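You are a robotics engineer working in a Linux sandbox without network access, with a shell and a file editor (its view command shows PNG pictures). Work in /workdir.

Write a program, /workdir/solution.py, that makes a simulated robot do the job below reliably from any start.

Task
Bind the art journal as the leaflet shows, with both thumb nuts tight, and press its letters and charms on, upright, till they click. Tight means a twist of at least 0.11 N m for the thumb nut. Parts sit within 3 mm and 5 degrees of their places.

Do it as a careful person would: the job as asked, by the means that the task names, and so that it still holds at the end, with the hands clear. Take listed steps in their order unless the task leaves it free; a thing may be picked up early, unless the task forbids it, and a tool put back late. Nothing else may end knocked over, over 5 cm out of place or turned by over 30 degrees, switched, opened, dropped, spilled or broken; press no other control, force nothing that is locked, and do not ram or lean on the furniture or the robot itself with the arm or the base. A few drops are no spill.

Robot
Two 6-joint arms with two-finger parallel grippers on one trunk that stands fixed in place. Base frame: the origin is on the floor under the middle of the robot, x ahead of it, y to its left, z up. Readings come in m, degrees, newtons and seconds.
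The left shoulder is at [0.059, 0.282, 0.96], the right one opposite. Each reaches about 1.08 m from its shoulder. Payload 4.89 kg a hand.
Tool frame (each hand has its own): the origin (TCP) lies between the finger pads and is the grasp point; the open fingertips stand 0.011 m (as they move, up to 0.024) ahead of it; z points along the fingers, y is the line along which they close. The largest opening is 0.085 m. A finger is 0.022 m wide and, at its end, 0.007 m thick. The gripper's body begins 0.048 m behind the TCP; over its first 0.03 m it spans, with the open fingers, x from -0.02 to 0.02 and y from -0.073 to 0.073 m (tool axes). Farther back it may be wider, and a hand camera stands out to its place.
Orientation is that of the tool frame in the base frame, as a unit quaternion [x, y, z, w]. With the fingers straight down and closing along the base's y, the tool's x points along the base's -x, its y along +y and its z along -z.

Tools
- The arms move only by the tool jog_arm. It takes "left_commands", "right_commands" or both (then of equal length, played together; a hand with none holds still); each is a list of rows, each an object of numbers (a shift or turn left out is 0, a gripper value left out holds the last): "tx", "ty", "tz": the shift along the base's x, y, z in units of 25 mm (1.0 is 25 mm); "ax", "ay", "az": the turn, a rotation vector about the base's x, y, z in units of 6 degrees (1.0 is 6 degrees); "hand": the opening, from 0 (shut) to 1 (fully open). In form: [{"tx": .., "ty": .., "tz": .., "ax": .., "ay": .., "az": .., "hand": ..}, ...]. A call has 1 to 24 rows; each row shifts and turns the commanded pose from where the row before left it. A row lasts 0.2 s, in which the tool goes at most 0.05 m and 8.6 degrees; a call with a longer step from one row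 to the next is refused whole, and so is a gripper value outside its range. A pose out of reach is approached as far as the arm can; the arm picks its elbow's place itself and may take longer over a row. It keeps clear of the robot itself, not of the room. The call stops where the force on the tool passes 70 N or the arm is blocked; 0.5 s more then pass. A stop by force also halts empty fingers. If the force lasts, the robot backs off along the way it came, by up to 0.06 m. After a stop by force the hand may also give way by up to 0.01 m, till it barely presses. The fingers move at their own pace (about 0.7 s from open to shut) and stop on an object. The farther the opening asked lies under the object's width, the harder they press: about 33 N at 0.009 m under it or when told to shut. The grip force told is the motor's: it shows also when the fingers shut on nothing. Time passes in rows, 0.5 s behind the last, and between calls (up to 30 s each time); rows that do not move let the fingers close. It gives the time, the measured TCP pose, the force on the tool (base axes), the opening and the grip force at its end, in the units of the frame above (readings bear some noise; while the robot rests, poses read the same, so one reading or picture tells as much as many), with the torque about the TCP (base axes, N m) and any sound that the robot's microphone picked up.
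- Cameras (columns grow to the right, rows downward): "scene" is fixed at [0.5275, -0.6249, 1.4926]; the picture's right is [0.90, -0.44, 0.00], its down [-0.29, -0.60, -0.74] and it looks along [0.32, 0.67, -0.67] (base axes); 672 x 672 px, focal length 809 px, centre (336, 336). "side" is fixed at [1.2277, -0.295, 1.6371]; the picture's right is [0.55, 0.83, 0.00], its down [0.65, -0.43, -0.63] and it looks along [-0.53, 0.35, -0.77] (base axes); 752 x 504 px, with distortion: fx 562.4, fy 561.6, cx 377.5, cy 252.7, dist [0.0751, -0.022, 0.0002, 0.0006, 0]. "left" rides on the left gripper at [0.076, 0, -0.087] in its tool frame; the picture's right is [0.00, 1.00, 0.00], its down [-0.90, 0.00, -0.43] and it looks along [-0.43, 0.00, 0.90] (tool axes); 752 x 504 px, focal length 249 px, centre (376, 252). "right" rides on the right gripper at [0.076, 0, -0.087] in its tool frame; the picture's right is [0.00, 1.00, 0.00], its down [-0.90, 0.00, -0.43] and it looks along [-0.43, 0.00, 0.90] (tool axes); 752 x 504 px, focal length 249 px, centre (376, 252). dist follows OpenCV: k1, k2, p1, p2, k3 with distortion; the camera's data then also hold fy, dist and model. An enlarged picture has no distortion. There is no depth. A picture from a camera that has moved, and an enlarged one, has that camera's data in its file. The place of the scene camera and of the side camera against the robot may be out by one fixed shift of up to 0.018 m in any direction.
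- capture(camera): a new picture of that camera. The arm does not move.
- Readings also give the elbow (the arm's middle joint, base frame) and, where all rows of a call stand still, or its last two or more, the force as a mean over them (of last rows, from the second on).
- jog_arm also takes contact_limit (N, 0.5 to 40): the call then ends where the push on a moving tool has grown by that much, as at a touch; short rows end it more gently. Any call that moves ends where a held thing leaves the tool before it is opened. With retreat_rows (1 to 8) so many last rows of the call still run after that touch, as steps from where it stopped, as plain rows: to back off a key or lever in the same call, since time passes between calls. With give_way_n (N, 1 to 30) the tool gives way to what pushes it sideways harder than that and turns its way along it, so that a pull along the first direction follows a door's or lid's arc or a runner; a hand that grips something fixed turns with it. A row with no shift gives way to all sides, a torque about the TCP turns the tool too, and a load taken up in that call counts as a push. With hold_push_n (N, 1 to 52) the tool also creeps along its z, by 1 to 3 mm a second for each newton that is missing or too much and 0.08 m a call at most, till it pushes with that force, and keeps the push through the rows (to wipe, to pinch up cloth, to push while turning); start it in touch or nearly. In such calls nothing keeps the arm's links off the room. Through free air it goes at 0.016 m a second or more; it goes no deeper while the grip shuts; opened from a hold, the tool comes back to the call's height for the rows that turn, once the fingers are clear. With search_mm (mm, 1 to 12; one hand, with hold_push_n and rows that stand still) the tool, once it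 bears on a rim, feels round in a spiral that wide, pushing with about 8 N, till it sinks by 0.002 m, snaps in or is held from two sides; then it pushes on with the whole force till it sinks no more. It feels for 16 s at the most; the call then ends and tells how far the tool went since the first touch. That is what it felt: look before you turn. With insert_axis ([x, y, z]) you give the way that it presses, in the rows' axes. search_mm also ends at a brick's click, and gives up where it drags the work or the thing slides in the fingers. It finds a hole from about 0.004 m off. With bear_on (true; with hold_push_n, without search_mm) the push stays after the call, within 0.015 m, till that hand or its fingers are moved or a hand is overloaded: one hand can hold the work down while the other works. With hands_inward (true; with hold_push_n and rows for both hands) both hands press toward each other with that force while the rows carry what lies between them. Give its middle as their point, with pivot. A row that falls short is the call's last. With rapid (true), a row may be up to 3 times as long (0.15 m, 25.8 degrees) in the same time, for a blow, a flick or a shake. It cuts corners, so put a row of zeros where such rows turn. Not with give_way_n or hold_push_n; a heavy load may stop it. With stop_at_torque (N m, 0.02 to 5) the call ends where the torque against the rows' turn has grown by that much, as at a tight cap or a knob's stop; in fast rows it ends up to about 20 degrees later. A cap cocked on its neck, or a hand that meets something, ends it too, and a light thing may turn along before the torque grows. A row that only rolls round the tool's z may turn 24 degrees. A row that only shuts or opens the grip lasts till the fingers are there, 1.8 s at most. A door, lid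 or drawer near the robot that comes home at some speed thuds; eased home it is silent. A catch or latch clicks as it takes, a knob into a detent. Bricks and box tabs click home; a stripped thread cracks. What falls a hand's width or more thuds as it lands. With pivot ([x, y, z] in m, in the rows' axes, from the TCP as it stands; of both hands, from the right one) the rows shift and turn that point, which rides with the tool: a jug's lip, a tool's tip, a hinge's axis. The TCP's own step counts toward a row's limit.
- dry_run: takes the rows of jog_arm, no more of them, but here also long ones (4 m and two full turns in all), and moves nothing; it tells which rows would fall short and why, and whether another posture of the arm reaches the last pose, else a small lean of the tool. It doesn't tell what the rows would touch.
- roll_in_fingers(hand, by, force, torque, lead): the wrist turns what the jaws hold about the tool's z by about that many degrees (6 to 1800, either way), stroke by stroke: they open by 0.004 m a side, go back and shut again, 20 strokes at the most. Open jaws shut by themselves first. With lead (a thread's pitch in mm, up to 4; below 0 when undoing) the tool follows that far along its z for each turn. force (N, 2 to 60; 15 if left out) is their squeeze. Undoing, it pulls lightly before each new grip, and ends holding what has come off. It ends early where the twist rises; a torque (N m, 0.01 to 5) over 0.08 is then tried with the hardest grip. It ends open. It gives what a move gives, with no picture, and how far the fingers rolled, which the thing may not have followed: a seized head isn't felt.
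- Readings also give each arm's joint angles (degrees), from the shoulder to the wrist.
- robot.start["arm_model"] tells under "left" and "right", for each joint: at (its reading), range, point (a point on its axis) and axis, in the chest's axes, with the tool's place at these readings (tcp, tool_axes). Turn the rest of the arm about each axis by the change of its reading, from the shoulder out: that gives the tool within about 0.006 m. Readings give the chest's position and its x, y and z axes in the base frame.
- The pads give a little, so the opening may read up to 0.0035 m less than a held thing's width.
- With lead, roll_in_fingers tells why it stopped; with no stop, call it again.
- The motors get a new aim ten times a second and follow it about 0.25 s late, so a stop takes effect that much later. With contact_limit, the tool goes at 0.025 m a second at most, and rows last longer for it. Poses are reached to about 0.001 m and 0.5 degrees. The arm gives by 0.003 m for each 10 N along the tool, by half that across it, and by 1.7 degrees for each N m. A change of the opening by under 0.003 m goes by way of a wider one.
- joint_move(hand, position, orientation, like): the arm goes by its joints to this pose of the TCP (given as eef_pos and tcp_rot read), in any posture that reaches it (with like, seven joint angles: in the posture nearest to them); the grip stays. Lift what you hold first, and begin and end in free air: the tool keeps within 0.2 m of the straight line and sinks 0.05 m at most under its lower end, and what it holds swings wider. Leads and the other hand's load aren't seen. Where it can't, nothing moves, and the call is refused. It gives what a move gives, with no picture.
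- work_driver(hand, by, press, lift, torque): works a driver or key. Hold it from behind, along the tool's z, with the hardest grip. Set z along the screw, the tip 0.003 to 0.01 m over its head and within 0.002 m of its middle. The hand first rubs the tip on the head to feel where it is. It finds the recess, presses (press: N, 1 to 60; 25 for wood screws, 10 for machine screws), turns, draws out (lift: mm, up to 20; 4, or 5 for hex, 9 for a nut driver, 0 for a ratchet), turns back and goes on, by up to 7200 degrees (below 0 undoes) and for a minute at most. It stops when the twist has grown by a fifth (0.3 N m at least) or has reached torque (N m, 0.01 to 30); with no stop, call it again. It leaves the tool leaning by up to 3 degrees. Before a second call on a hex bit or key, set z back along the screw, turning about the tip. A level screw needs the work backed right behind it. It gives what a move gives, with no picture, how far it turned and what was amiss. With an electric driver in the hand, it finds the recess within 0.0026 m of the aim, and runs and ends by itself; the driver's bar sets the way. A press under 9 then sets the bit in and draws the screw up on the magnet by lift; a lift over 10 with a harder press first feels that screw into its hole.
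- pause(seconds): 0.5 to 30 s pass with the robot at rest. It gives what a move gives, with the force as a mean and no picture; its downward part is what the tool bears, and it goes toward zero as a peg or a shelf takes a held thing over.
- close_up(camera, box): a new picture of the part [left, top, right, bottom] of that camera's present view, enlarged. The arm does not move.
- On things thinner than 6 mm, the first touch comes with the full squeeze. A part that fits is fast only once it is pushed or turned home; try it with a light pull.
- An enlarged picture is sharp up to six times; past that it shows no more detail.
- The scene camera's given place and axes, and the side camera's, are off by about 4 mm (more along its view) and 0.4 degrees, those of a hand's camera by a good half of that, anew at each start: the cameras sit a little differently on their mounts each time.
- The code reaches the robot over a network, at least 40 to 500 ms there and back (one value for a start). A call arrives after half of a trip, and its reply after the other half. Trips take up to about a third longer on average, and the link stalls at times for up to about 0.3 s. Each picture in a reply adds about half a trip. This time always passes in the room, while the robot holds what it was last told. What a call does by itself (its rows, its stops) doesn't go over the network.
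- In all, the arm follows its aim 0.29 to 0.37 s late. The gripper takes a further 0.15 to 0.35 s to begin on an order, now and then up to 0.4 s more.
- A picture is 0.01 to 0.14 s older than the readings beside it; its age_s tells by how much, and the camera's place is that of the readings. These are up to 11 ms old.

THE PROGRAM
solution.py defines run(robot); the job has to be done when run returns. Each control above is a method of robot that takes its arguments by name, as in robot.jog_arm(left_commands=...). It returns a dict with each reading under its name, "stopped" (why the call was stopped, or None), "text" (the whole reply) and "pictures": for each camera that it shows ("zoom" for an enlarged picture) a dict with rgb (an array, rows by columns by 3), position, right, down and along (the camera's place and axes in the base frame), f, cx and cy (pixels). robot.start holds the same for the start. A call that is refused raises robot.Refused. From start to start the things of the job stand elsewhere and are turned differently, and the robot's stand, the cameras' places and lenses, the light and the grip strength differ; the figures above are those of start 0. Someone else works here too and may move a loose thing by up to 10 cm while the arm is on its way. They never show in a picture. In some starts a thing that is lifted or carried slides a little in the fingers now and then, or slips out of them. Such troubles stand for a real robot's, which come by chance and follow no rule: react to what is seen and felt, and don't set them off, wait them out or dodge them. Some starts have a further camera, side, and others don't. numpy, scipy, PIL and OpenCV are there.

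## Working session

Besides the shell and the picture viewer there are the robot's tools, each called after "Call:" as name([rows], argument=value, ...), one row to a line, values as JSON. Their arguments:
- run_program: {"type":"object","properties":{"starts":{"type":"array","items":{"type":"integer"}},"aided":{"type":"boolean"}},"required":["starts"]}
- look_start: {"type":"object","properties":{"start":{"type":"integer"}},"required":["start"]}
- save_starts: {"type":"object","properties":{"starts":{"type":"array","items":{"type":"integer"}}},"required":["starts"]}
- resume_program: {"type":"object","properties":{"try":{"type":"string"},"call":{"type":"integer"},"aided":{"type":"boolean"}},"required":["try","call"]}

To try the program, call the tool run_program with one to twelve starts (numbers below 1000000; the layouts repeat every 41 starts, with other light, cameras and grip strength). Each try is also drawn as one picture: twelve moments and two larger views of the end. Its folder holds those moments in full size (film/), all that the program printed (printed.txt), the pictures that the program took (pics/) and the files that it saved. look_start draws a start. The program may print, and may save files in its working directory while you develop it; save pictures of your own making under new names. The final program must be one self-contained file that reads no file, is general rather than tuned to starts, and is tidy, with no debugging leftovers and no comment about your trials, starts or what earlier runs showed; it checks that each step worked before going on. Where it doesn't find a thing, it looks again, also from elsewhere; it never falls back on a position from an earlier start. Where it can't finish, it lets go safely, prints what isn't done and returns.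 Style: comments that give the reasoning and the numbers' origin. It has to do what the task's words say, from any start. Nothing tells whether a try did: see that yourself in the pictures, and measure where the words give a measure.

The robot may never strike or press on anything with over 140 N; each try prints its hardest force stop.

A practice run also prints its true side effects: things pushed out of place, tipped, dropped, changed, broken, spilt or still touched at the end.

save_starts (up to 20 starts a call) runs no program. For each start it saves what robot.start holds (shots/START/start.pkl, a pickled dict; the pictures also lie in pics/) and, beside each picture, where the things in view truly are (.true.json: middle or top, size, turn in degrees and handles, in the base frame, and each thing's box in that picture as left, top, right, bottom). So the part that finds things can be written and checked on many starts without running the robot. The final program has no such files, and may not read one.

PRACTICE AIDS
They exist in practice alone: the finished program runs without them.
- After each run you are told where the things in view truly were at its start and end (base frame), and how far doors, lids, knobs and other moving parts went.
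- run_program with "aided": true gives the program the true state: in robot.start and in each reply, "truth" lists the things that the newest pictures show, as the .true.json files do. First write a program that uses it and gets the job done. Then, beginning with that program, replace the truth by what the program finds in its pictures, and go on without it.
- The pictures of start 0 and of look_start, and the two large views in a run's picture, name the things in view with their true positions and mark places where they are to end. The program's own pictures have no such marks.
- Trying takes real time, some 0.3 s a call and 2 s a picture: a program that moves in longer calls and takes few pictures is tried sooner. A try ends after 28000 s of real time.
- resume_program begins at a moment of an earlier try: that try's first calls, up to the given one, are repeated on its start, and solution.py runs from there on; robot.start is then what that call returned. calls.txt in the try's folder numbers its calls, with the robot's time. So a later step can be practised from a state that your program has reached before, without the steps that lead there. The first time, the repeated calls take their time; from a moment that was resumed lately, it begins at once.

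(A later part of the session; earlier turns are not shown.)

```bash
cd /workdir; cat src/45_kinds.py src/55_survey.py
```

```text
# ======================================================================
# What the parts look like
# ======================================================================
# Sizes and prints (mm) are traced from calibrated pictures. Colours are as
# they show once a picture is balanced so that the mat has its own colour.

MAT, TABLE = (140, 145, 147), (185, 176, 170)
WHITE, CREAM, SKY = (224, 224, 224), (224, 211, 173), (203, 224, 235)
TAN, FUR, WALNUT, BRASS = (183, 144, 110), (173, 129, 85), (108, 84, 68), (175, 133, 52)
BLUE, RED, ROSE, GREEN, YELLOW = (72, 100, 164), (173, 76, 76), (193, 72, 78), (85, 150, 95), (220, 185, 80)
USUAL_SIGHT = unit([0.3, 0.2, 1])


def disc(x, y, length, width=None):
    return ellipse(length, width or length, 16) + (x, y)


def within(outline, point):
    return cv2.pointPolygonTest(np.float32(outline), tuple(map(float, point)), False) > 0


class Kind:
    """A sort of part: a flat prism with a print on its face. Its frame lies
    in its middle, with z out of the face and x to the head of the print. A
    part without a print is the same either way up and either way round."""

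    def __init__(self, name, outline, height, body, face=None, prints=(), holes=(), count=1, lined=True):
        self.name, self.count, self.outline = name, count, outline
        self.size = np.r_[np.ptp(outline, axis=0), height] * MM
        self.oval = len(outline) > 4
        self.round = self.oval and abs(self.size[0] - self.size[1]) < MM
        self.plain, self.long = not prints, self.size[0] > 0.06
        self.relief = []      # boxes, in its frame, of what stands on its face
        spacing = 3 if self.long else 1.5
        self.edges = Edges().prism(outline, -height / 2, height / 2, spacing)
        for shape, side in itertools.product(holes, (1, -1)):
            self.edges.rim(shape, side * height / 2, side * EZ)
        for shape, ink in prints if lined else ():
            lines = Edges().rim(shape, height / 2, EZ, spacing).table
            # Shapes of one colour that overlap have no line between them.
            kin = [other for other, same in prints if same == ink and other is not shape]
            self.edges.add([line for line in lines if not any(within(other, line[:2] / MM) for other in kin)])
        self.edge_share = len(self.edges.facing(USUAL_SIGHT)[0]) / len(self.edges.table)
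        # Probes: points on the surface, with their normals, the area that
        # each stands for and the colour that belongs there.
        probes, area = [], cv2.contourArea(np.float32(outline))
        for side, number in ((1, 80 if prints else 30), (-1, 30)):
            pitch = math.sqrt(area / number)
            grid = (np.linspace(-0.5, 0.5, 2 * max(2, round(n / pitch)) + 1)[1::2] * n for n in self.size[:2] / MM)
            points = [point for point in itertools.product(*grid) if within(outline, point)]
            for point in points:
                inks = [ink for shape, ink in prints if within(shape, point)]
                colour = body if side < 0 else inks[-1] if inks else face or body
                amid = side > 0 and lined and bool(prints) and within(0.75 * outline, point)
                if colour and not any(within(shape, point) for shape in holes):
                    probes.append(((*point, side * height / 2), side * EZ, area / len(points), (colour, amid)))
        ring = np.vstack([outline, outline[:1]])
        along = np.r_[0, np.cumsum(np.linalg.norm(np.diff(ring, axis=0), axis=1))]
        for at in (np.arange(20) + 0.5) * along[-1] / 20:
            a, b = ring[np.searchsorted(along, at) - 1:][:2]
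            point = [np.interp(at, along, ring[:, k]) for k in (0, 1)]
            probes.append(((*point, 0), (*unit(b - a)[::-1] * (1, -1), 0), along[-1] / 20 * height, (body, False)))
        points, self.normals, self.areas, colours = zip(*probes)
        self.probes, self.normals, self.areas = np.array(points) * MM, np.array(self.normals), np.array(self.areas)
        self.area = np.maximum(self.normals @ USUAL_SIGHT, 0) @ self.areas
        self.palette = sorted(set(colours))
        self.inks = np.array([self.palette.index(colour) for colour in colours])
        # Its skin: points all over it, closest where fingers meet its sides.
        rim = np.c_[[np.interp(np.arange(0, along[-1], 2.0), along, ring[:, k]) for k in (0, 1)]].T
        self.skin = np.vstack([np.c_[np.vstack([rim, outline]), np.full(len(rim) + len(outline), z)] * MM
                               for z in np.linspace(-height / 2, height / 2, 5)] + [self.probes])
        # Its core: a ring of points 1.5 mm inside it, where no other thing can be.
        self.core = np.c_[rim * (1 - 3 * MM / self.size[:2]), np.zeros(len(rim))] * MM

    def faces(self):
        """The ways in which it can rest."""
        return [turn(EX, 0), turn(EX, 90)] + [turn(EX, -90), turn(EY, 90), turn(EY, -90), turn(EX, 180)] * (not self.plain)

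    def turnings(self):
        """Orientations to begin a search from: on each face, at many yaws."""
        if self.long:
            return np.array([turn(EZ, yaw) @ turn(EX, roll) for roll in (0, 45, 90, -45) for yaw in range(0, 180, 6)])
        return np.array([turn(EZ, yaw) @ face for face in self.faces() for yaw in range(0, 180 if self.plain else 360, 15)])

    def lookalikes(self, pose):
        """Poses in which the part has much the same outline."""
        if not self.plain:
            step = 30 if self.round else 90 if max(self.size) < 0.03 else 180
            return [pose @ Pose(R=turn(EX, flip) @ turn(EZ, yaw)) for flip in (0, 180) for yaw in range(0, 360, step)]
        poses = [Pose(pose.p, least_turn(pose.R[:, 2], EZ * np.sign(pose.R[2, 2])) @ pose.R)]
        poses += [pose @ Pose(R=turn(axis, degrees)) for degrees in (0, -30, 30, 90) for axis in (EX, EY)[:1 + self.round]]
        return poses + [pose @ Pose(EX * shift * MM) for shift in range(-80, 81, 4) if self.long]


class Sheet(Kind):
    """A page or the front cover, with holes along its spine. What it bears on
    its face is given as boxes (x, y, length, width), all 4 mm high."""

    def __init__(self, name, colour, height, paper, relief, overlap):
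        super().__init__(name, rectangle(*PAGE_SIZE), height, colour, prints=[(paper, None)],
                         holes=[disc(*post, 6.5) for post in POSTS], lined=False)
        for x, y, *size in relief:
            self.edges.prism(rectangle(*size) + (x, y), height / 2, height / 2 + 4, 4, creases=False)
            self.relief.append(Box(Pose(np.array([x, y, height / 2 + 2]) * MM), np.r_[size, 4] * MM, name))
        self.edge_share = len(self.edges.facing(USUAL_SIGHT)[0]) / len(self.edges.table)
        self.overlap = overlap * MM     # how far the fingers reach onto it

    def turnings(self):
        return np.array([turn(EZ, yaw) @ turn(EY, dip) @ turn(EX, roll) for yaw in range(-75, 91, 15)
                         for dip in (-20, 0, 20) for roll in range(0, 360, 15)])

    def lookalikes(self, pose):
        return [pose @ Pose(R=turn(EX, flip) @ turn(EZ, yaw)) for flip in (0, 180) for yaw in (0, 180)]


def bands(*rows):
    """Book spines, each with its label."""
    return [(rectangle(*size) + (x, (left + right) / 2), ink) for x, left, right, colour in rows
            for size, ink in (((3.5, left - right), colour), ((1.3, 10), WHITE))]


def heart_print():
    t = np.linspace(0, 2 * math.pi, 28, endpoint=False)
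    up = 13 * np.cos(t) - 5 * np.cos(2 * t) - 2 * np.cos(3 * t) - np.cos(4 * t)
    return np.c_[up + 2.7, 16 * np.sin(t) ** 3] * 0.475


D_PRINT = [(np.array([(6.9, 6.5), (5.8, 5), (-5.6, 5), (-7, 6.6), (-7.1, -0.9), (-6.2, -3.7), (-4.6, -5.3), (-2.2, -6.2),
                      (0, -6.4), (3, -6.1), (5, -4.9), (6.2, -3.4), (6.9, -1)]), WHITE),
           (np.array([(5.8, 2), (5.7, 0), (5.1, -1.5), (3.5, -2.6), (0, -3.2), (-2.9, -3), (-4.6, -2.4), (-5.8, -0.9),
                      (-5.9, 2)]), BLUE)]
A_PRINT = [(np.array([(7.2, 1.5), (-5.4, 5.8), (-7, 6.7), (-7, 3.1), (-5.5, 4.4), (-2.4, 3.3), (-2.4, -1), (-5.6, -1.9),
                      (-7, -0.9), (-7, -6.3), (-5.2, -5.2), (7.2, -1.3)]), WHITE),
           (np.array([(4.2, 1.1), (-0.8, -0.5), (-0.8, 2.8)]), RED)]
BEAR_PRINT = [(disc(*blob), FUR) for blob in [(8.8, 0, 14, 15.5), (-5.5, 0, 19, 15)] + [
    (x, side * y, size) for x, y, size in ((14.5, 6, 5.4), (-2.4, 8.3, 6.5), (-13.3, 6.2, 7.6)) for side in (1, -1)]]
POST_HOLES = [disc(x, 0, 6.5) for x, _ in POSTS]

STRIP = Kind("spacer strip", rectangle(150, 18), 4.4, TAN, holes=POST_HOLES, count=5)
BAR = Kind("spine bar", rectangle(150, 18), 7, WALNUT, holes=POST_HOLES)
NUT = Kind("thumb nut", ellipse(16.2, 16.2, 32), 12, BRASS, holes=[disc(0, 0, 5.6)], count=2)
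LETTER_D = Kind("letter D", rectangle(22, 20), 10, BLUE, prints=D_PRINT, count=2)
LETTER_A = Kind("letter A", rectangle(22, 20), 10, RED, prints=A_PRINT)
BOOKS = Kind("books charm", rectangle(20, 26), 10, TAN, CREAM,
             bands((5.6, 7, -8.3, ROSE), (1.85, 8.7, -8, BLUE), (-2.05, 7.3, -10, YELLOW), (-5.85, 9.4, -10.4, GREEN)))
HEART = Kind("heart charm", ellipse(22, 22, 32), 10, WHITE, prints=[(heart_print(), ROSE)])
BEAR = Kind("bear charm", ellipse(50, 40, 48), 10, TAN, SKY, BEAR_PRINT)

# The cover's studs, in the order in which the leaflet fills them.
ORNAMENTS = [(LETTER_D, -50, 10), (LETTER_A, -50, -12), (LETTER_D, -50, -34), (BOOKS, 54, -31), (HEART, 54, 8), (BEAR, 4, -12)]
# The pages in the leaflet's order. The fingers reach well onto a page's
# picture panel, but stay short of the cover's studs.
PAGES = [Sheet(f"{name} page", colour, 2, rectangle(124, 78) + (0, -7), [(0, -7, 124, 78)], 27) for name, colour in (
    ("pink", (228, 165, 175)), ("yellow", (230, 200, 105)), ("green", (150, 195, 140)),
    ("blue", (130, 175, 218)), ("purple", (185, 155, 215)))]
COVER = Sheet("front cover", (70, 68, 74), 4, rectangle(142, 82) + (0, -9), [(x, y, 8, 8) for _, x, y in ORNAMENTS], 16)
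# The cover's black outline hardly shows, but its white paper does.
COVER.edges.rim(rectangle(142, 82) + (0, -9), 2, spacing=3)
SHEETS = PAGES + [COVER]
# Those with colours of their own come first, as what is found hides the rest.
SMALL_KINDS = [LETTER_D, LETTER_A, HEART, BAR, STRIP, BEAR, BOOKS, NUT]
# ======================================================================
# Taking stock of the bench
# ======================================================================

def calibration_views(arm, bench):
    """Pictures of the leaflet's print and the jig. The turns between them
    show the mount's sideways error, the tilts its error along the view."""
    target, views = bench.at(70, 0, 45), []
    for yaw, pitch, distance in ((0, 10, 0.32), (-65, 5, 0.3), (-30, 45, 0.3), (-10, 20, 0.24), (45, 15, 0.3), (-15, -10, 0.3)):
        for extra in range(0, 40, 4):
            axes = hand_axes(yaw * arm.side, pitch + extra)
            eye = target - distance * axes @ unit([-0.45, 0, 0.89]) - extra * 1.5 * MM * bench.frame.R[:, 0]
            tool = Pose(eye - axes @ CAMERA.p, axes)
            if arm.slack(tool) > 0.015 and clearance(hand_spheres(85), [tool], bench.solids())[0] > 0.025:
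                travel(arm, bench, tool, opening=FULL_OPENING)
                views.append(arm.look(ball(target, 0.48 * distance)))
                break
    return views


def find_bench(crew):
    """Finds the jig and measures it, to a millimetre or two for now. Gives
    the bench and the pictures of it."""
    arm, other = crew.left, crew.right
    other.move(Pose([0.48, -0.45, max(other.pose.p[2], 1.1)], DOWN))
    for x, y, pitch in ((0.6, 0.08, 25), (0.6, 0.25, 30), (0.6, -0.05, 30), (0.7, 0.1, 15), (0.48, 0.1, 25)):
        arm.move(Pose([x, y, 1.13], hand_axes(0, pitch)), opening=FULL_OPENING, rest=1)
        first = arm.look(ball(arm.pose([0.03, 0, 0.3]), 0.19))
        frame = spot_jig(first)
        if frame is None:
            continue
        views = calibration_views(arm, Bench(frame))
        if calibrate(views):
            # One picture tells least about how far off the jig is.
            sight = unit(frame.p - first.pose.p)
            fit = max((fit_jig(frame.shifted(sight * farther * MM), views) for farther in range(-36, 49, 12)),
                      key=lambda fit: fit.support)
            if fit.support > 0.5:
                return Bench(fit.pose), views
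    raise Trouble("the jig was not found")


def view_of_patch(arm, bench, x, y, eye, z=(0,), **options):
    """A picture of the part of the bench within these ranges."""
    points = np.array([bench.at(*corner) for corner in itertools.product(x, y, z)])
    return view_from(arm, bench, points, bench.at(*eye), **options)


def bench_views(crew, bench, aside=0):
    """Overlapping pictures of the bench left of the rack, by turns from the
    front and from above, and two that look in behind the jig."""
    park(crew.right, bench)
    views = [view_of_patch(crew.left, bench, (78, 125), (-75, 75), (70, y, 230)) for y in (150, -120)]
    for x, y in ((-20, -100), (-120, 20), (0, 130), (-120, 240), (0, 350), (-120, 460)):
        views.append(view_of_patch(crew.left, bench, (-145, 170), (y + aside - 130, y + aside + 130),
                                   (x, y + aside, 290), yaws=range(-30, 31, 15)))
    return views


def rack_views(crew, bench):
    """Pictures of the sheets' faces and of their backs."""
    park(crew.left, bench)
    return [view_of_patch(crew.right, bench, (-110, 100), (-430, -120), (-190, y, 280), (0, 110), yaws=range(-30, 31, 15))
            for y in (-140, -400)]


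def views_round(crew, bench, point, radius):
    """Pictures of a spot from three sides."""
    arm = crew.left if bench.place_of(point)[1] > -150 else crew.right
    park(arm.other, bench)
    return [view_from(arm, bench, ball(point, radius), point + bench.frame.R @ np.array(way) * (0.11 + radius))
            for way in ((-0.6, 0.35, 0.9), (0, 0.05, 1.1), (-0.3, -0.5, 0.95))]


def slot_pose(bench, y):
    """A sheet stands on its spine and faces the jig, leaning back a little."""
    return Pose(bench.at(0, y - 1.7, 54), bench.frame.R @ turn(EX, -91))


def read_rack(bench, views):
    """Tells by their colours which sheet stands in which slot."""
    bench.rack_unseen = False
    standing = [Part(PAGES[0], slot_pose(bench, y)) for y in SLOTS]
    merits, measured = np.zeros((len(SLOTS), len(SHEETS))), {}
    for slot, here in enumerate(standing):
        solids = bench.solids() + [part.boxes()[0] for part in standing if part is not here]
        scans = [Scan(view, solids) for view in views]
        for number, kind in enumerate(SHEETS):
            merits[slot, number] = merit(kind, scans, here.pose.p[None], here.pose.R[None])[0]
        measured[slot] = scans, solids
    for slot, number in zip(*linear_sum_assignment(-merits)):
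        bench.loose.append(measure(SHEETS[number], standing[slot].pose, *measured[slot], (3, 1, 2, 2, 1, 1)))


def search_sheet(kind, views, bench):
    """Finds a sheet that is out of its slot, however it lies. Gives a list."""
    solids = bench.solids()
    scans = [Scan(view, solids) for view in views]
    ranges = np.arange(-130, 131, 10), np.arange(-440, 300, 10), np.arange(5, 140, 10)
    spots = likely_places(kind, scans, bench.frame(np.stack(np.meshgrid(*ranges), -1).reshape(-1, 3) * MM))
    for _ in range(3):
        if not len(spots):
            break
        near = np.linalg.norm(spots - spots[0], axis=1) < 0.1
        middles = spots[near][:300].mean(0) + 0.02 * np.array(list(itertools.product((-1, 0, 1), repeat=3)))
        good = showing(scans, middles) or scans[:4]
        part = settle(kind, good, climb(kind, good, best_starts(kind, good, middles), 20, 4), solids)
        if part.support > 0.5 and part.merit > 0.2:
            return [part]
        spots = spots[~near]
    return []


def take_stock(bench, views):
    """Brings the list of loose parts up to date with the pictures."""
    for kind in filter(bench.missing, SHEETS):
        bench.loose += search_sheet(kind, views, bench)
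    known = [part for part in bench.loose if part.kind in SMALL_KINDS]
    solids = bench.solids(*known)
    scans = [Scan(view, solids) for view in views]
    for part in sorted(known, key=lambda part: SMALL_KINDS.index(part.kind)):
        near = showing(scans, part.pose(part.kind.probes), share=0.75)
        if len(near) > 1:
            bench.loose.remove(part)
            part = levelled(measure(part.kind, part.pose, near, bench.solids()), near, bench.solids())
            if not part.plain_to_see:
                continue
            bench.loose.append(part)
        for scan in scans:
            scan.cover(part)
    # Other things of like colours lie behind the mat, so that comes last. A
    # part on its side may show none of its telling colours.
    spots = bench.spots()
    behind = bench.place_of(spots)[:, 0] > 140
    for ranking, where in ((likely_places, ~behind), (odd_places, ~behind), (likely_places, behind)):
        for kind in SMALL_KINDS:
            search(kind, scans, ranking, spots[where], bench)


def look_round(crew, bench, point, radius=0.11):
    # A sheet that has fallen may lie as high as the tops of those in the rack.
    height, radius = (0.06, 0.15) if any(map(bench.missing, SHEETS)) else (0.01, radius)
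    take_stock(bench, views_round(crew, bench, np.r_[point[:2], bench.frame.p[2] + height], radius))


def survey(crew):
    """Calibrates both cameras and finds the bench and the parts on it."""
    bench, of_jig = find_bench(crew)
    of_bench = bench_views(crew, bench)
    park(crew.left, bench)
    of_jig += calibration_views(crew.right, bench)
    of_rack = rack_views(crew, bench)
    if not calibrate(of_jig + of_bench + of_rack):
        raise Trouble("the hand cameras could not be calibrated")
    bench.frame = fit_jig(bench.frame, of_jig + of_bench[:5]).pose
    read_rack(bench, of_rack)
    take_stock(bench, of_bench)
    if any(map(bench.missing, SMALL_KINDS)):
        take_stock(bench, bench_views(crew, bench, aside=60))
    for part in [part for part in bench.loose if part.kind in SMALL_KINDS and part.support < 0.68]:
        look_round(crew, bench, part.pose.p, 0.04 + part.kind.size.max() / 2.5)
    return bench


def look_for(crew, bench, kind):
    """Searches the whole bench till a part of the kind is found."""
    for aside in (0, -50, 60, 120):
        if bench.lying(kind):
            return
        take_stock(bench, bench_views(crew, bench, aside))
        if not bench.lying(kind):
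            take_stock(bench, rack_views(crew, bench))
    if not bench.lying(kind):
        raise Trouble(f"no {kind.name} can be found")
```

```bash
cd /workdir; cat src/48_finder.py; cat tools/lv.py; cat exp/full.py; cat exp/drops.py
```

```text
# ======================================================================
# Finding parts in pictures
# ======================================================================

SHADES = 48     # steps to which each colour channel is rounded


def shade_index(rgb):
    """One number for each colour; the steps are finer in the dark."""
    steps = np.minimum(np.sqrt(rgb / 300) * SHADES, SHADES - 1).astype(np.int32)
    return (steps[..., 0] * SHADES + steps[..., 1]) * SHADES + steps[..., 2]


@functools.lru_cache(maxsize=None)
def likeness(colour):
    """For each shade index: how well (0 to 1) it could be this colour, lit
    more or less strongly."""
    def hue_and_level(rgb):
        red, green, blue = np.log(rgb + 12).T
        return np.array([red - green, blue - green, green]).T

    levels = ((np.arange(SHADES) + 0.5) / SHADES) ** 2 * 300
    shades = np.stack(np.meshgrid(levels, levels, levels, indexing="ij"), -1).reshape(-1, 3)
    # Upright faces get some four tenths of the light that level ones do.
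    lit = np.clip(shades.sum(1, keepdims=True) / sum(colour), 0.4, 1.1)
    off = hue_and_level(shades) - hue_and_level(lit * colour)
    vivid = np.linalg.norm(hue_and_level(np.array(colour))[:2])
    return np.exp(-0.5 * (((off[:, :2] / (0.06 + 0.17 * vivid)) ** 2).sum(1) + (off[:, 2] / 0.25) ** 2))


@functools.lru_cache(maxsize=None)
def ink_scores(kind):
    """For each of the kind's colours and each shade: how much it speaks for
    the part, rather than for the bare mat or table. The last shade is mute."""
    ground = np.maximum(likeness(MAT), likeness(TABLE))
    scores = {colour: np.r_[likeness(colour) - 0.4 * ground - 0.2, 0] for colour, _ in kind.palette}
    # Amid the print, any of its colours is half right: a pose that is a
    # little out must still beat one that shows the part's bare back.
    inks = [np.r_[likeness(colour) * 0.8 - 0.2, 0] for colour, amid in kind.palette if amid]
    return np.array([(scores[colour] + np.max(inks, axis=0)) / 2 if amid else scores[colour]
                     for colour, amid in kind.palette], np.float32)


class Scan:
    """A view made ready for judging many poses at once: its colours, its
    edges, and how far off the things that are known stand at each pixel."""
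    COARSE = 4      # pixels to a cell of the depth map

    def __init__(self, view, solids):
        self.view = view
        cells = np.stack(np.meshgrid(*(np.arange(n // self.COARSE) for n in view.rgb.shape[1::-1])), -1)
        pixels = (cells + 0.5) * self.COARSE - 0.5
        self.ways = np.dstack([(pixels - view.centre) / view.f, np.ones(pixels.shape[:2])]) @ view.pose.R.T
        depths = np.array([solid.met_at(view.pose.p, self.ways) for solid in solids] + [hands_met_at(view, self.ways)])
        nearest = np.array([solid.name for solid in solids] + ["hand"])[depths.argmin(0)]
        # What lies in a known thing's own surface is that thing, not a part.
        self.depth = depths.min(0) - np.where(np.isin(nearest, ("mat", "table", "hand")), 0, 4.5 * MM)
        nearest[np.isinf(self.depth)] = ""
        # Each picture has its own exposure and tint.
        ground, colour = ("mat", MAT) if (nearest == "mat").mean() > 0.2 * (nearest == "table").mean() else ("table", TABLE)
        samples = sample(view.smooth, pixels[nearest == ground])
        gain = np.float32(colour / np.maximum(np.median(samples, axis=0), 1) if len(samples) > 50 else 1)
        self.shades = shade_index(view.smooth * gain)
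        # The floor is wooden too, so its colours say nothing.
        self.shades[np.kron(nearest == "", np.ones((self.COARSE,) * 2, bool))] = SHADES ** 3
        self.grounds = [cv2.erode(np.uint8(nearest == name), None) for name in ("mat", "table")]
        # Thin edges, with their direction as a doubled angle, blurred by 1 mm.
        blur = max(1.0, MM * view.f / np.median(self.depth[np.isfinite(self.depth) & (nearest != "hand")]))
        image = cv2.GaussianBlur(np.log(view.rgb * gain + 30), (0, 0), max(0.7, 0.25 * blur))
        dx, dy = (cv2.Sobel(image, cv2.CV_32F, *order) * max(0.7, 0.25 * blur) for order in ((1, 0), (0, 1)))
        doubled = np.dstack([(dy * dy - dx * dx).sum(2), -2 * (dx * dy).sum(2)])
        strength = np.sqrt(np.linalg.norm(doubled, axis=2))
        thin = cv2.Canny(np.int16(dx * 300), np.int16(dy * 300), 25, 50, L2gradient=True) > 0
        self.edges = cv2.GaussianBlur(unit(doubled).astype(np.float32) * (thin * np.minimum(strength / 0.4, 1))[..., None],
                                      (0, 0), blur) * np.float32(2.5 * blur)

    def cover(self, part):
        """Blanks out a part that has been found, so that it isn't found twice."""
        self.depth[np.isfinite(part.boxes()[0].met_at(self.view.pose.p, self.ways))] = 0

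    def odd(self):
        """The cells in which mat or table should show, but something lighter
        than the ground round about, or of another hue, does. Shadows are only
        darker."""
        cells = np.log(cv2.resize(self.view.rgb, self.depth.shape[::-1], interpolation=cv2.INTER_AREA) + 12.0)
        found = np.zeros(self.depth.shape, np.float32)
        for ground in self.grounds:
            ground = bare = ground * cv2.erode(np.uint8(self.depth > 0), None)
            for _ in range(3):
                weight = bare[..., None] + 1e-6
                off = cells - cv2.blur(cells * weight, (35, 35)) / cv2.blur(weight, (35, 35))[..., None]
                odd = (np.linalg.norm(off - off.mean(2, keepdims=True), axis=2) > 0.08) | (off.mean(2) > 0.13)
                bare = ground * ~odd * (off.mean(2) > -0.1)
            found += ground * odd
        return found

    def locate(self, local):
        """Pixels of points (..., 3, n) in camera axes, and whether they show."""
        depth = np.maximum(local[..., 2, :], MM)
        u, v = (local[..., k, :] / depth * self.view.f + np.float32(self.view.centre[k] + 0.5) for k in (0, 1))
        rows, columns = self.shades.shape
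        shows = (u >= 0) & (u < columns) & (v >= 0) & (v < rows)
        u, v = np.clip(u, 0, columns - 1).astype(np.int32), np.clip(v, 0, rows - 1).astype(np.int32)
        return v, u, shows & (depth < self.depth[v // self.COARSE, u // self.COARSE] + 2.5 * MM)

    def judge(self, kind, places, axes, stride=1):
        """For each pose: how well the colours fit, how well the edges do,
        both summed over the share of the part that shows, and that share."""
        camera = self.view.pose
        turned = (camera.R.T @ axes).astype(np.float32)
        shifted = camera.local(places).astype(np.float32)[:, :, None]
        sight = unit(np.einsum("nji,nj->ni", axes, camera.p - places)).astype(np.float32)

        def in_camera(vectors):
            return (turned.reshape(-1, 3) @ vectors.T.astype(np.float32)).reshape(len(places), 3, -1)

        v, u, shows = self.locate(in_camera(kind.probes[::stride]) + shifted)
        weight = np.maximum(sight @ (kind.normals * kind.areas[:, None])[::stride].T.astype(np.float32), 0)
        share = (weight * shows).sum(1) / weight.sum(1)
        colours = (weight * shows * ink_scores(kind)[kind.inks[::stride], self.shades[v, u]]).sum(1) * stride / kind.area

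        table = kind.edges.table[::max(1, stride * len(kind.edges.table) // 130) | 1].astype(np.float32)
        local, way = in_camera(table[:, :3]) + shifted, in_camera(table[:, 3:6])
        v, u, shows = self.locate(local)
        a, b = sight @ table[:, 6:9].T, sight @ table[:, 9:12].T
        facing = ((a > 0) != (b > 0)) | ((np.minimum(a, b) > 0.2) & (table[:, 12] > 0))
        x, y = (way[:, k] - local[:, k] / local[:, 2] * way[:, 2] for k in (0, 1))
        found = self.edges[v, u]
        agree = (found[..., 0] * (x * x - y * y) + found[..., 1] * 2 * x * y) / (x * x + y * y + 1e-3)
        # A pose that explains more lines, such as a print's, counts for more.
        edges = ((np.clip(agree, 0, 1) - 0.2) * (facing & shows)).sum(1) / (kind.edge_share * len(table))
        return np.array([colours, edges, share])


def merit(kind, scans, places, axes, stride=1):
    """How well each pose explains the scans, from 0 to about 1."""
    sums = np.hstack([sum(scan.judge(kind, places[k:k + 2000], axes[k:k + 2000], stride) for scan in scans)
                      for k in range(0, len(places), 2000)])
    # What shows but little cannot be sure.
    return (0.6 * sums[0] + 0.6 * sums[1]) / np.maximum(sums[2] + 0.15, 1.2)


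def climb(kind, scans, poses, first_step, last_step, freedom=np.ones(6), frame=Pose()):
    """Improves the poses by ever smaller random steps (mm), and drops the
    worst on the way. Gives the rest, the best first. Freedom scales the steps
    along and about the axes of a frame that rides on the part."""
    random, tries = np.random.default_rng(0), 32
    places, axes = np.array([pose.p for pose in poses]), np.array([pose.R for pose in poses])
    scores = merit(kind, scans, places, axes)
    # A turn about each axis is sized by how far it moves the part's edges.
    levers = np.sqrt((kind.size ** 2).sum() - kind.size ** 2 @ frame.R ** 2) / 3
    for size in np.geomspace(first_step, last_step, 10) * MM:
        kept = np.argsort(-scores)[:min(24, max(4, round(0.85 * len(scores))))]
        places, axes, scores = places[kept], axes[kept], scores[kept]
        steps = random.normal(size=(len(places) * tries, 6)) * size * freedom / np.r_[1, 1, 1, levers]
        steps *= random.random(steps.shape) < 0.6
        turns = Rotation.from_rotvec(steps[:, 3:] @ frame.R.T).as_matrix()
        shifts = steps[:, :3] @ frame.R.T + frame.p - turns @ frame.p
        old_axes = np.repeat(axes, tries, 0)
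        new_places, new_axes = np.repeat(places, tries, 0) + (old_axes @ shifts[..., None])[..., 0], old_axes @ turns
        new = merit(kind, scans, new_places, new_axes)
        best = new.reshape(-1, tries).argmax(1) + tries * np.arange(len(places))
        better = new[best] > scores
        places[better], axes[better], scores[better] = new_places[best[better]], new_axes[best[better]], new[best[better]]
    return [Pose(places[k], axes[k]) for k in np.argsort(-scores)[:4]]


class Part:
    """A part and its pose. Support and merit say how well the pictures bore
    that pose out, rank how it compares with other poses in those pictures."""

    def __init__(self, kind, pose, support=1.0, merit=1.0, rank=0.0):
        self.kind, self.pose = kind, pose
        self.support, self.merit, self.rank = support, merit, rank

    @property
    def sure(self):
        return self.support > 0.45 and self.merit > 0.2 and self.support + self.merit > 0.9

    @property
    def plain_to_see(self):
        return self.sure and self.support > 0.6

    def at(self, pose):
        return Part(self.kind, pose, self.support, self.merit)

    def surroundings(self, margin=0.02):
        """Points that a picture of it should take in."""
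        signs = np.array(list(itertools.product((-1, 1), repeat=3)))
        return self.pose(signs * (self.kind.size / 2 + margin * np.array([1, 1, 0.3])))

    def spheres(self):
        """Its body as spheres (x, y, z, radius), for keeping it clear of things."""
        points = self.pose(np.vstack([self.kind.probes, self.kind.edges.table[::2, :3]]))
        return np.c_[points, np.zeros(len(points))]

    def boxes(self):
        return [Box(self.pose, self.kind.size, self.kind.name, self.kind.oval)] + [
            Box(self.pose @ box.pose, 2 * box.half, box.name) for box in self.kind.relief]

    def has_room(self, solids):
        """Whether it can be here without being in something else. A slot's
        box takes in the room for its sheet."""
        core = self.pose(self.kind.core)
        return all(solid.distance(core).min() > -0.6 * MM for solid in solids
                   if solid.name != "slot" or self.kind not in SHEETS)


def measure(kind, pose, scans, solids, leeway=None, frame=Pose()):
    """The part with its pose refined on the edges."""
    fit = fit_edges(kind.edges, pose, [scan.view for scan in scans], (2, 1.3, 0.9, 0.7), leeway, solids, frame)
    value = merit(kind, scans, fit.pose.p[None], fit.pose.R[None])[0]
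    lines = fit.count / (len(scans) * kind.edge_share * len(kind.edges.table))
    return Part(kind, fit.pose, fit.support, value, value + (fit.support - 0.35) * lines)


def settle(kind, scans, poses, solids):
    """The best part that can be made of some rough poses."""
    def best_of(poses, *parts):
        return max([measure(kind, pose, scans, solids) for pose in poses] + list(parts),
                   key=lambda part: part.rank + part.has_room(solids))

    poses = climb(kind, scans, poses, 4, 1)[:2]
    # The outline alone fits in several ways; the print or the holes decide.
    part = best_of(climb(kind, scans, [alike for pose in poses for alike in kind.lookalikes(pose)], 2, 0.4))
    if part.merit > 0.15 and not (part.plain_to_see and part.has_room(solids)):
        # Most likely it rests squarely on one of its faces.
        heading = math.degrees(math.atan2(part.pose.R[1, 0], part.pose.R[0, 0]))
        resting = [climb(kind, scans, [Pose(part.pose.p, turn(EZ, heading + yaw) @ face) for yaw in range(0, 360, 30)],
                         4, 0.5, np.array([1, 1, 1, 0, 0, 1]), Pose(R=face.T))[0] for face in kind.faces()]
        part = best_of(resting, part)
    # A strip has the bar's outline, but is lighter.
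    if kind is BAR and merit(STRIP, scans, part.pose.p[None], part.pose.R[None])[0] > part.merit + 0.12:
        return Part(kind, part.pose, 0, 0)
    if kind.plain and part.pose.tilt > 90:
        part.pose = part.pose @ Pose(R=turn(EX, 180))
    return levelled(part, scans, solids)


def levelled(part, scans, solids):
    """A slight tilt is hard to tell, and most parts lie level on something.
    Gives the part so laid, unless the pictures speak against it."""
    kind = part.kind
    if part.pose.tilt < 12:
        pose = Pose(part.pose.p, turn(EZ, part.pose.yaw))
        above = pose(kind.skin * (0.9, 0.9, 0)) + 4 * MM * EZ
        sink = min(solid.met_at(above, -EZ).min() for solid in solids) - 4.2 * MM - kind.size[2] / 2
        for drop, free in ((sink, 0.01), (0, 5)):
            if -5 * MM < drop < 3.2 * MM:
                level = measure(kind, pose.shifted(-drop * EZ), scans, solids, (5, 5, free, 0.01, 0.01, 10))
                if level.support > part.support - 0.07:
                    return level
    return part


def showing(scans, points, share=0.3):
    """The scans in which that share of the points shows: the four sharpest."""
    points = np.reshape(points, (-1, 3))
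    shares = [scan.locate(scan.view.pose.local(points).T)[2].mean() for scan in scans]
    return [scan for shown, scan in sorted(zip(shares, scans), key=lambda pair: np.linalg.norm(
        pair[1].view.pose.p - points.mean(0)) / (0.5 + pair[0])) if shown > share][:4]


def likely_places(kind, scans, spots):
    """The spots round which the pictures hold the kind's colours in about the
    right shares, the likeliest first."""
    facing = np.maximum(kind.normals @ USUAL_SIGHT, 0) * kind.areas
    colours = sorted({colour for colour, _ in kind.palette})
    shares = np.bincount([colours.index(kind.palette[ink][0]) for ink in kind.inks], facing) / kind.area
    # Only colours that stand out from the ground say anything.
    marks = [np.r_[np.maximum(likeness(colour) - likeness(MAT), 0), 0].astype(np.float32) for colour in colours]
    telling = np.sqrt(shares) * [mark.max() ** 4 for mark in marks]
    total, seen = np.zeros(len(spots)), np.zeros(len(spots))
    for scan in scans:
        local = scan.view.pose.local(spots)
        v, u, shows = scan.locate(local.T)
        if shows.any():
            size = (max(1, round(0.4 * kind.size[:2].min() * scan.view.f / np.median(local[shows, 2]))),) * 2
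            # The jig and the rails have the colour of some parts.
            trust = 0.4 + 0.6 * np.kron(sum(scan.grounds), np.ones((Scan.COARSE // 2,) * 2, np.float32))
            found = np.array([cv2.blur(mark[scan.shades[::2, ::2]] * trust, size)[v[shows] // 2, u[shows] // 2] for mark in marks])
            total[shows] += telling @ np.minimum(found / (0.7 * shares[:, None] + 1e-6), 1) / telling.sum()
            seen += shows
    likely = total / (seen + 0.5)
    order = np.argsort(-likely)
    return spots[order[likely[order] > 0.25]]


def odd_places(kind, scans, spots):
    """The spots at which two or more pictures show something on the bare
    ground, whatever its colour."""
    total, seen = np.zeros(len(spots)), np.zeros(len(spots))
    for scan in scans:
        local = scan.view.pose.local(spots)
        v, u, shows = scan.locate(local.T)
        if shows.any():
            size = (max(1, round(12 * MM * scan.view.f / np.median(local[shows, 2]) / Scan.COARSE)),) * 2
            total[shows] += cv2.blur(scan.odd(), size)[v[shows] // Scan.COARSE, u[shows] // Scan.COARSE]
            seen += shows
    likely = total / (seen + 1)
    order = np.argsort(-likely)
    return spots[order[likely[order] > 0.2]]


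def best_starts(kind, scans, spots):
    """Rough poses near the best that the spots give: one for each orientation."""
    turnings = kind.turnings()
    places, axes = np.repeat(spots, len(turnings), 0), np.tile(turnings, (len(spots), 1, 1))
    order = np.argsort(-merit(kind, scans, places, axes, stride=3))
    order = order[np.linalg.norm(places[order] - places[order[0]], axis=1) < max(12 * MM, kind.size[1] / 2)]
    return [Pose(places[k], axes[k]) for k in order[np.sort(np.unique(order % len(turnings), return_index=True)[1])][:20]]


def search(kind, scans, ranking, spots, bench):
    """Adds to the bench the missing parts of the kind that show at the spots,
    tried in the ranking's order. Dim finds count only if no plain ones come."""
    def accept(part):
        if bench.missing(kind) and part.has_room(bench.solids()):
            bench.loose.append(part)
            for scan in scans:
                scan.cover(part)
            return True
        return False

    misses = []
    while bench.missing(kind) and len(misses) < 10:
        for other in bench.loose:
            spots = spots[other.boxes()[0].distance(spots) > 2 * MM]
        spots = ranking(kind, scans, spots)
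        if not len(spots):
            break
        # The likeliest spot is somewhere on the part; its middle is near.
        near = spots[np.linalg.norm(spots - spots[0], axis=1) < 0.55 * kind.size.max()]
        near = near[::max(1, len(near) // 120)] if kind.long else near[:40]
        starts = best_starts(kind, showing(scans, spots[0]), near)
        part = settle(kind, showing(scans, starts[0](kind.probes)) or scans[:4], starts, bench.solids())
        if not (part.plain_to_see and accept(part)):
            misses.append(part)
            spots = spots[np.min([np.linalg.norm(spots - bad, axis=1) for bad in (spots[0], part.pose.p)], axis=0) > 0.02]
    for part in sorted(misses, key=lambda part: -part.support - part.merit):
        if part.sure:
            accept(part)
"""load a run's V.pkl; rebuild views and bench state"""
import sys,pickle,cv2,numpy as np
sys.path[:0]=['/workdir','/workdir/tools']
import sol
from sol import *
KINDS={k.name:k for k in SMALL_KINDS+SHEETS}
class Run:
    def __init__(s,name):
        s.d=pickle.load(open(f'/workdir/runs/{name}/V.pkl','rb')); s.V=s.d['views']
    def view(s,n):
        d=s.V[n]; v=View.__new__(View)
        v.rgb=cv2.imdecode(d['jpg'],1); v.f=d['f']; v.centre=d['centre']; v.pose=v.stated=d['pose']; v.tool=d['tool']; v.hands=d['hands']; v.arm=d['who']
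        v.smooth=cv2.GaussianBlur(v.rgb,(0,0),0.7); v.n=n
        return v
    def snap(s,n): return s.d['end'] if n is None else s.V[n]['snap']
    def bench(s,n):
        sn=s.snap(n); b=Bench(sn['frame']); b.stack_top=sn['stack_top']; b.on_top=list(sn['on_top']); b.rack_unseen=sn['rack_unseen']
        b.loose=[Part(KINDS[k],p,a,m) for k,p,a,m in sn['loose']]; b.fitted=[Part(KINDS[k],p) for k,p in sn['fitted']]
        return b
    def truth(s,n,name=''):
        fr=s.d['end']['frame']
        return [(t['name'],(fr.local(t['centre'])*1000).round(1).tolist(),t.get('yaw'),t.get('tilt')) for t in s.V[n]['truth'] if name in t['name']]
    def sheet(s,ns,path,cols=3,w=500):
        ims=[]
        for n in ns:
            im=s.view(n).rgb[...,::-1].copy(); im=cv2.resize(im,(w,int(w*im.shape[0]/im.shape[1])),interpolation=cv2.INTER_AREA)
            cv2.putText(im,str(n),(5,22),0,.8,(0,0,255),2); ims.append(im)
        while len(ims)%cols: ims.append(ims[0]*0)
        h=min(i.shape[0] for i in ims)
        cv2.imwrite(path,np.vstack([np.hstack([i[:h] for i in ims[k:k+cols]]) for k in range(0,len(ims),cols)]))
def pd(b,p): return f"{p.kind.name} {b.place_of(p.pose.p).round(1)} y{p.pose.yaw:.1f} t{p.pose.tilt:.1f} s{p.support:.2f} m{p.merit:.2f}"
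import spy
def run(robot): spy.spied(robot)
import spy, os, sol
def run(robot):
    n=int(os.getcwd().split('start')[-1]); F=[.15,.35,.55,.75,.95,.45]; done=set(); ho=sol.hover_over
    def hover_over(arm,bench,mouth,depth,closely):
        k=arm.load.kind
        if k in SHEETS and k not in done:
            done.add(k); f=F[(SHEETS.index(k)+n)%6]
            goal=mouth.shifted(6*MM*EZ)@arm.load.pose.inverse(); way=route(arm,bench,goal,arm.spheres())
            rows=arm.rows_through(way,.04); m=max(1,round(f*len(rows))); spy.L('INJECT',k.name,f,m,len(rows))
            arm.jog(rows[:m],give_way_n=30); spy.L('drop at',spy.place(held(arm).pose.p),held(arm).pose.R.round(2).tolist())
            arm.robot.jog_arm(**{arm.name+'_commands':[{'hand':.22},{}]})
            arm.robot.jog_arm(**{arm.name+'_commands':rows[m:] or [{}]},give_way_n=30)
            arm.grip(0)
        return ho(arm,bench,mouth,depth,closely)
    if n>=100:
        sol.hover_over=hover_over; ls=sol.leaflet_steps; sol.leaflet_steps=lambda:list(ls())[:12]
    spy.spied(robot)
```

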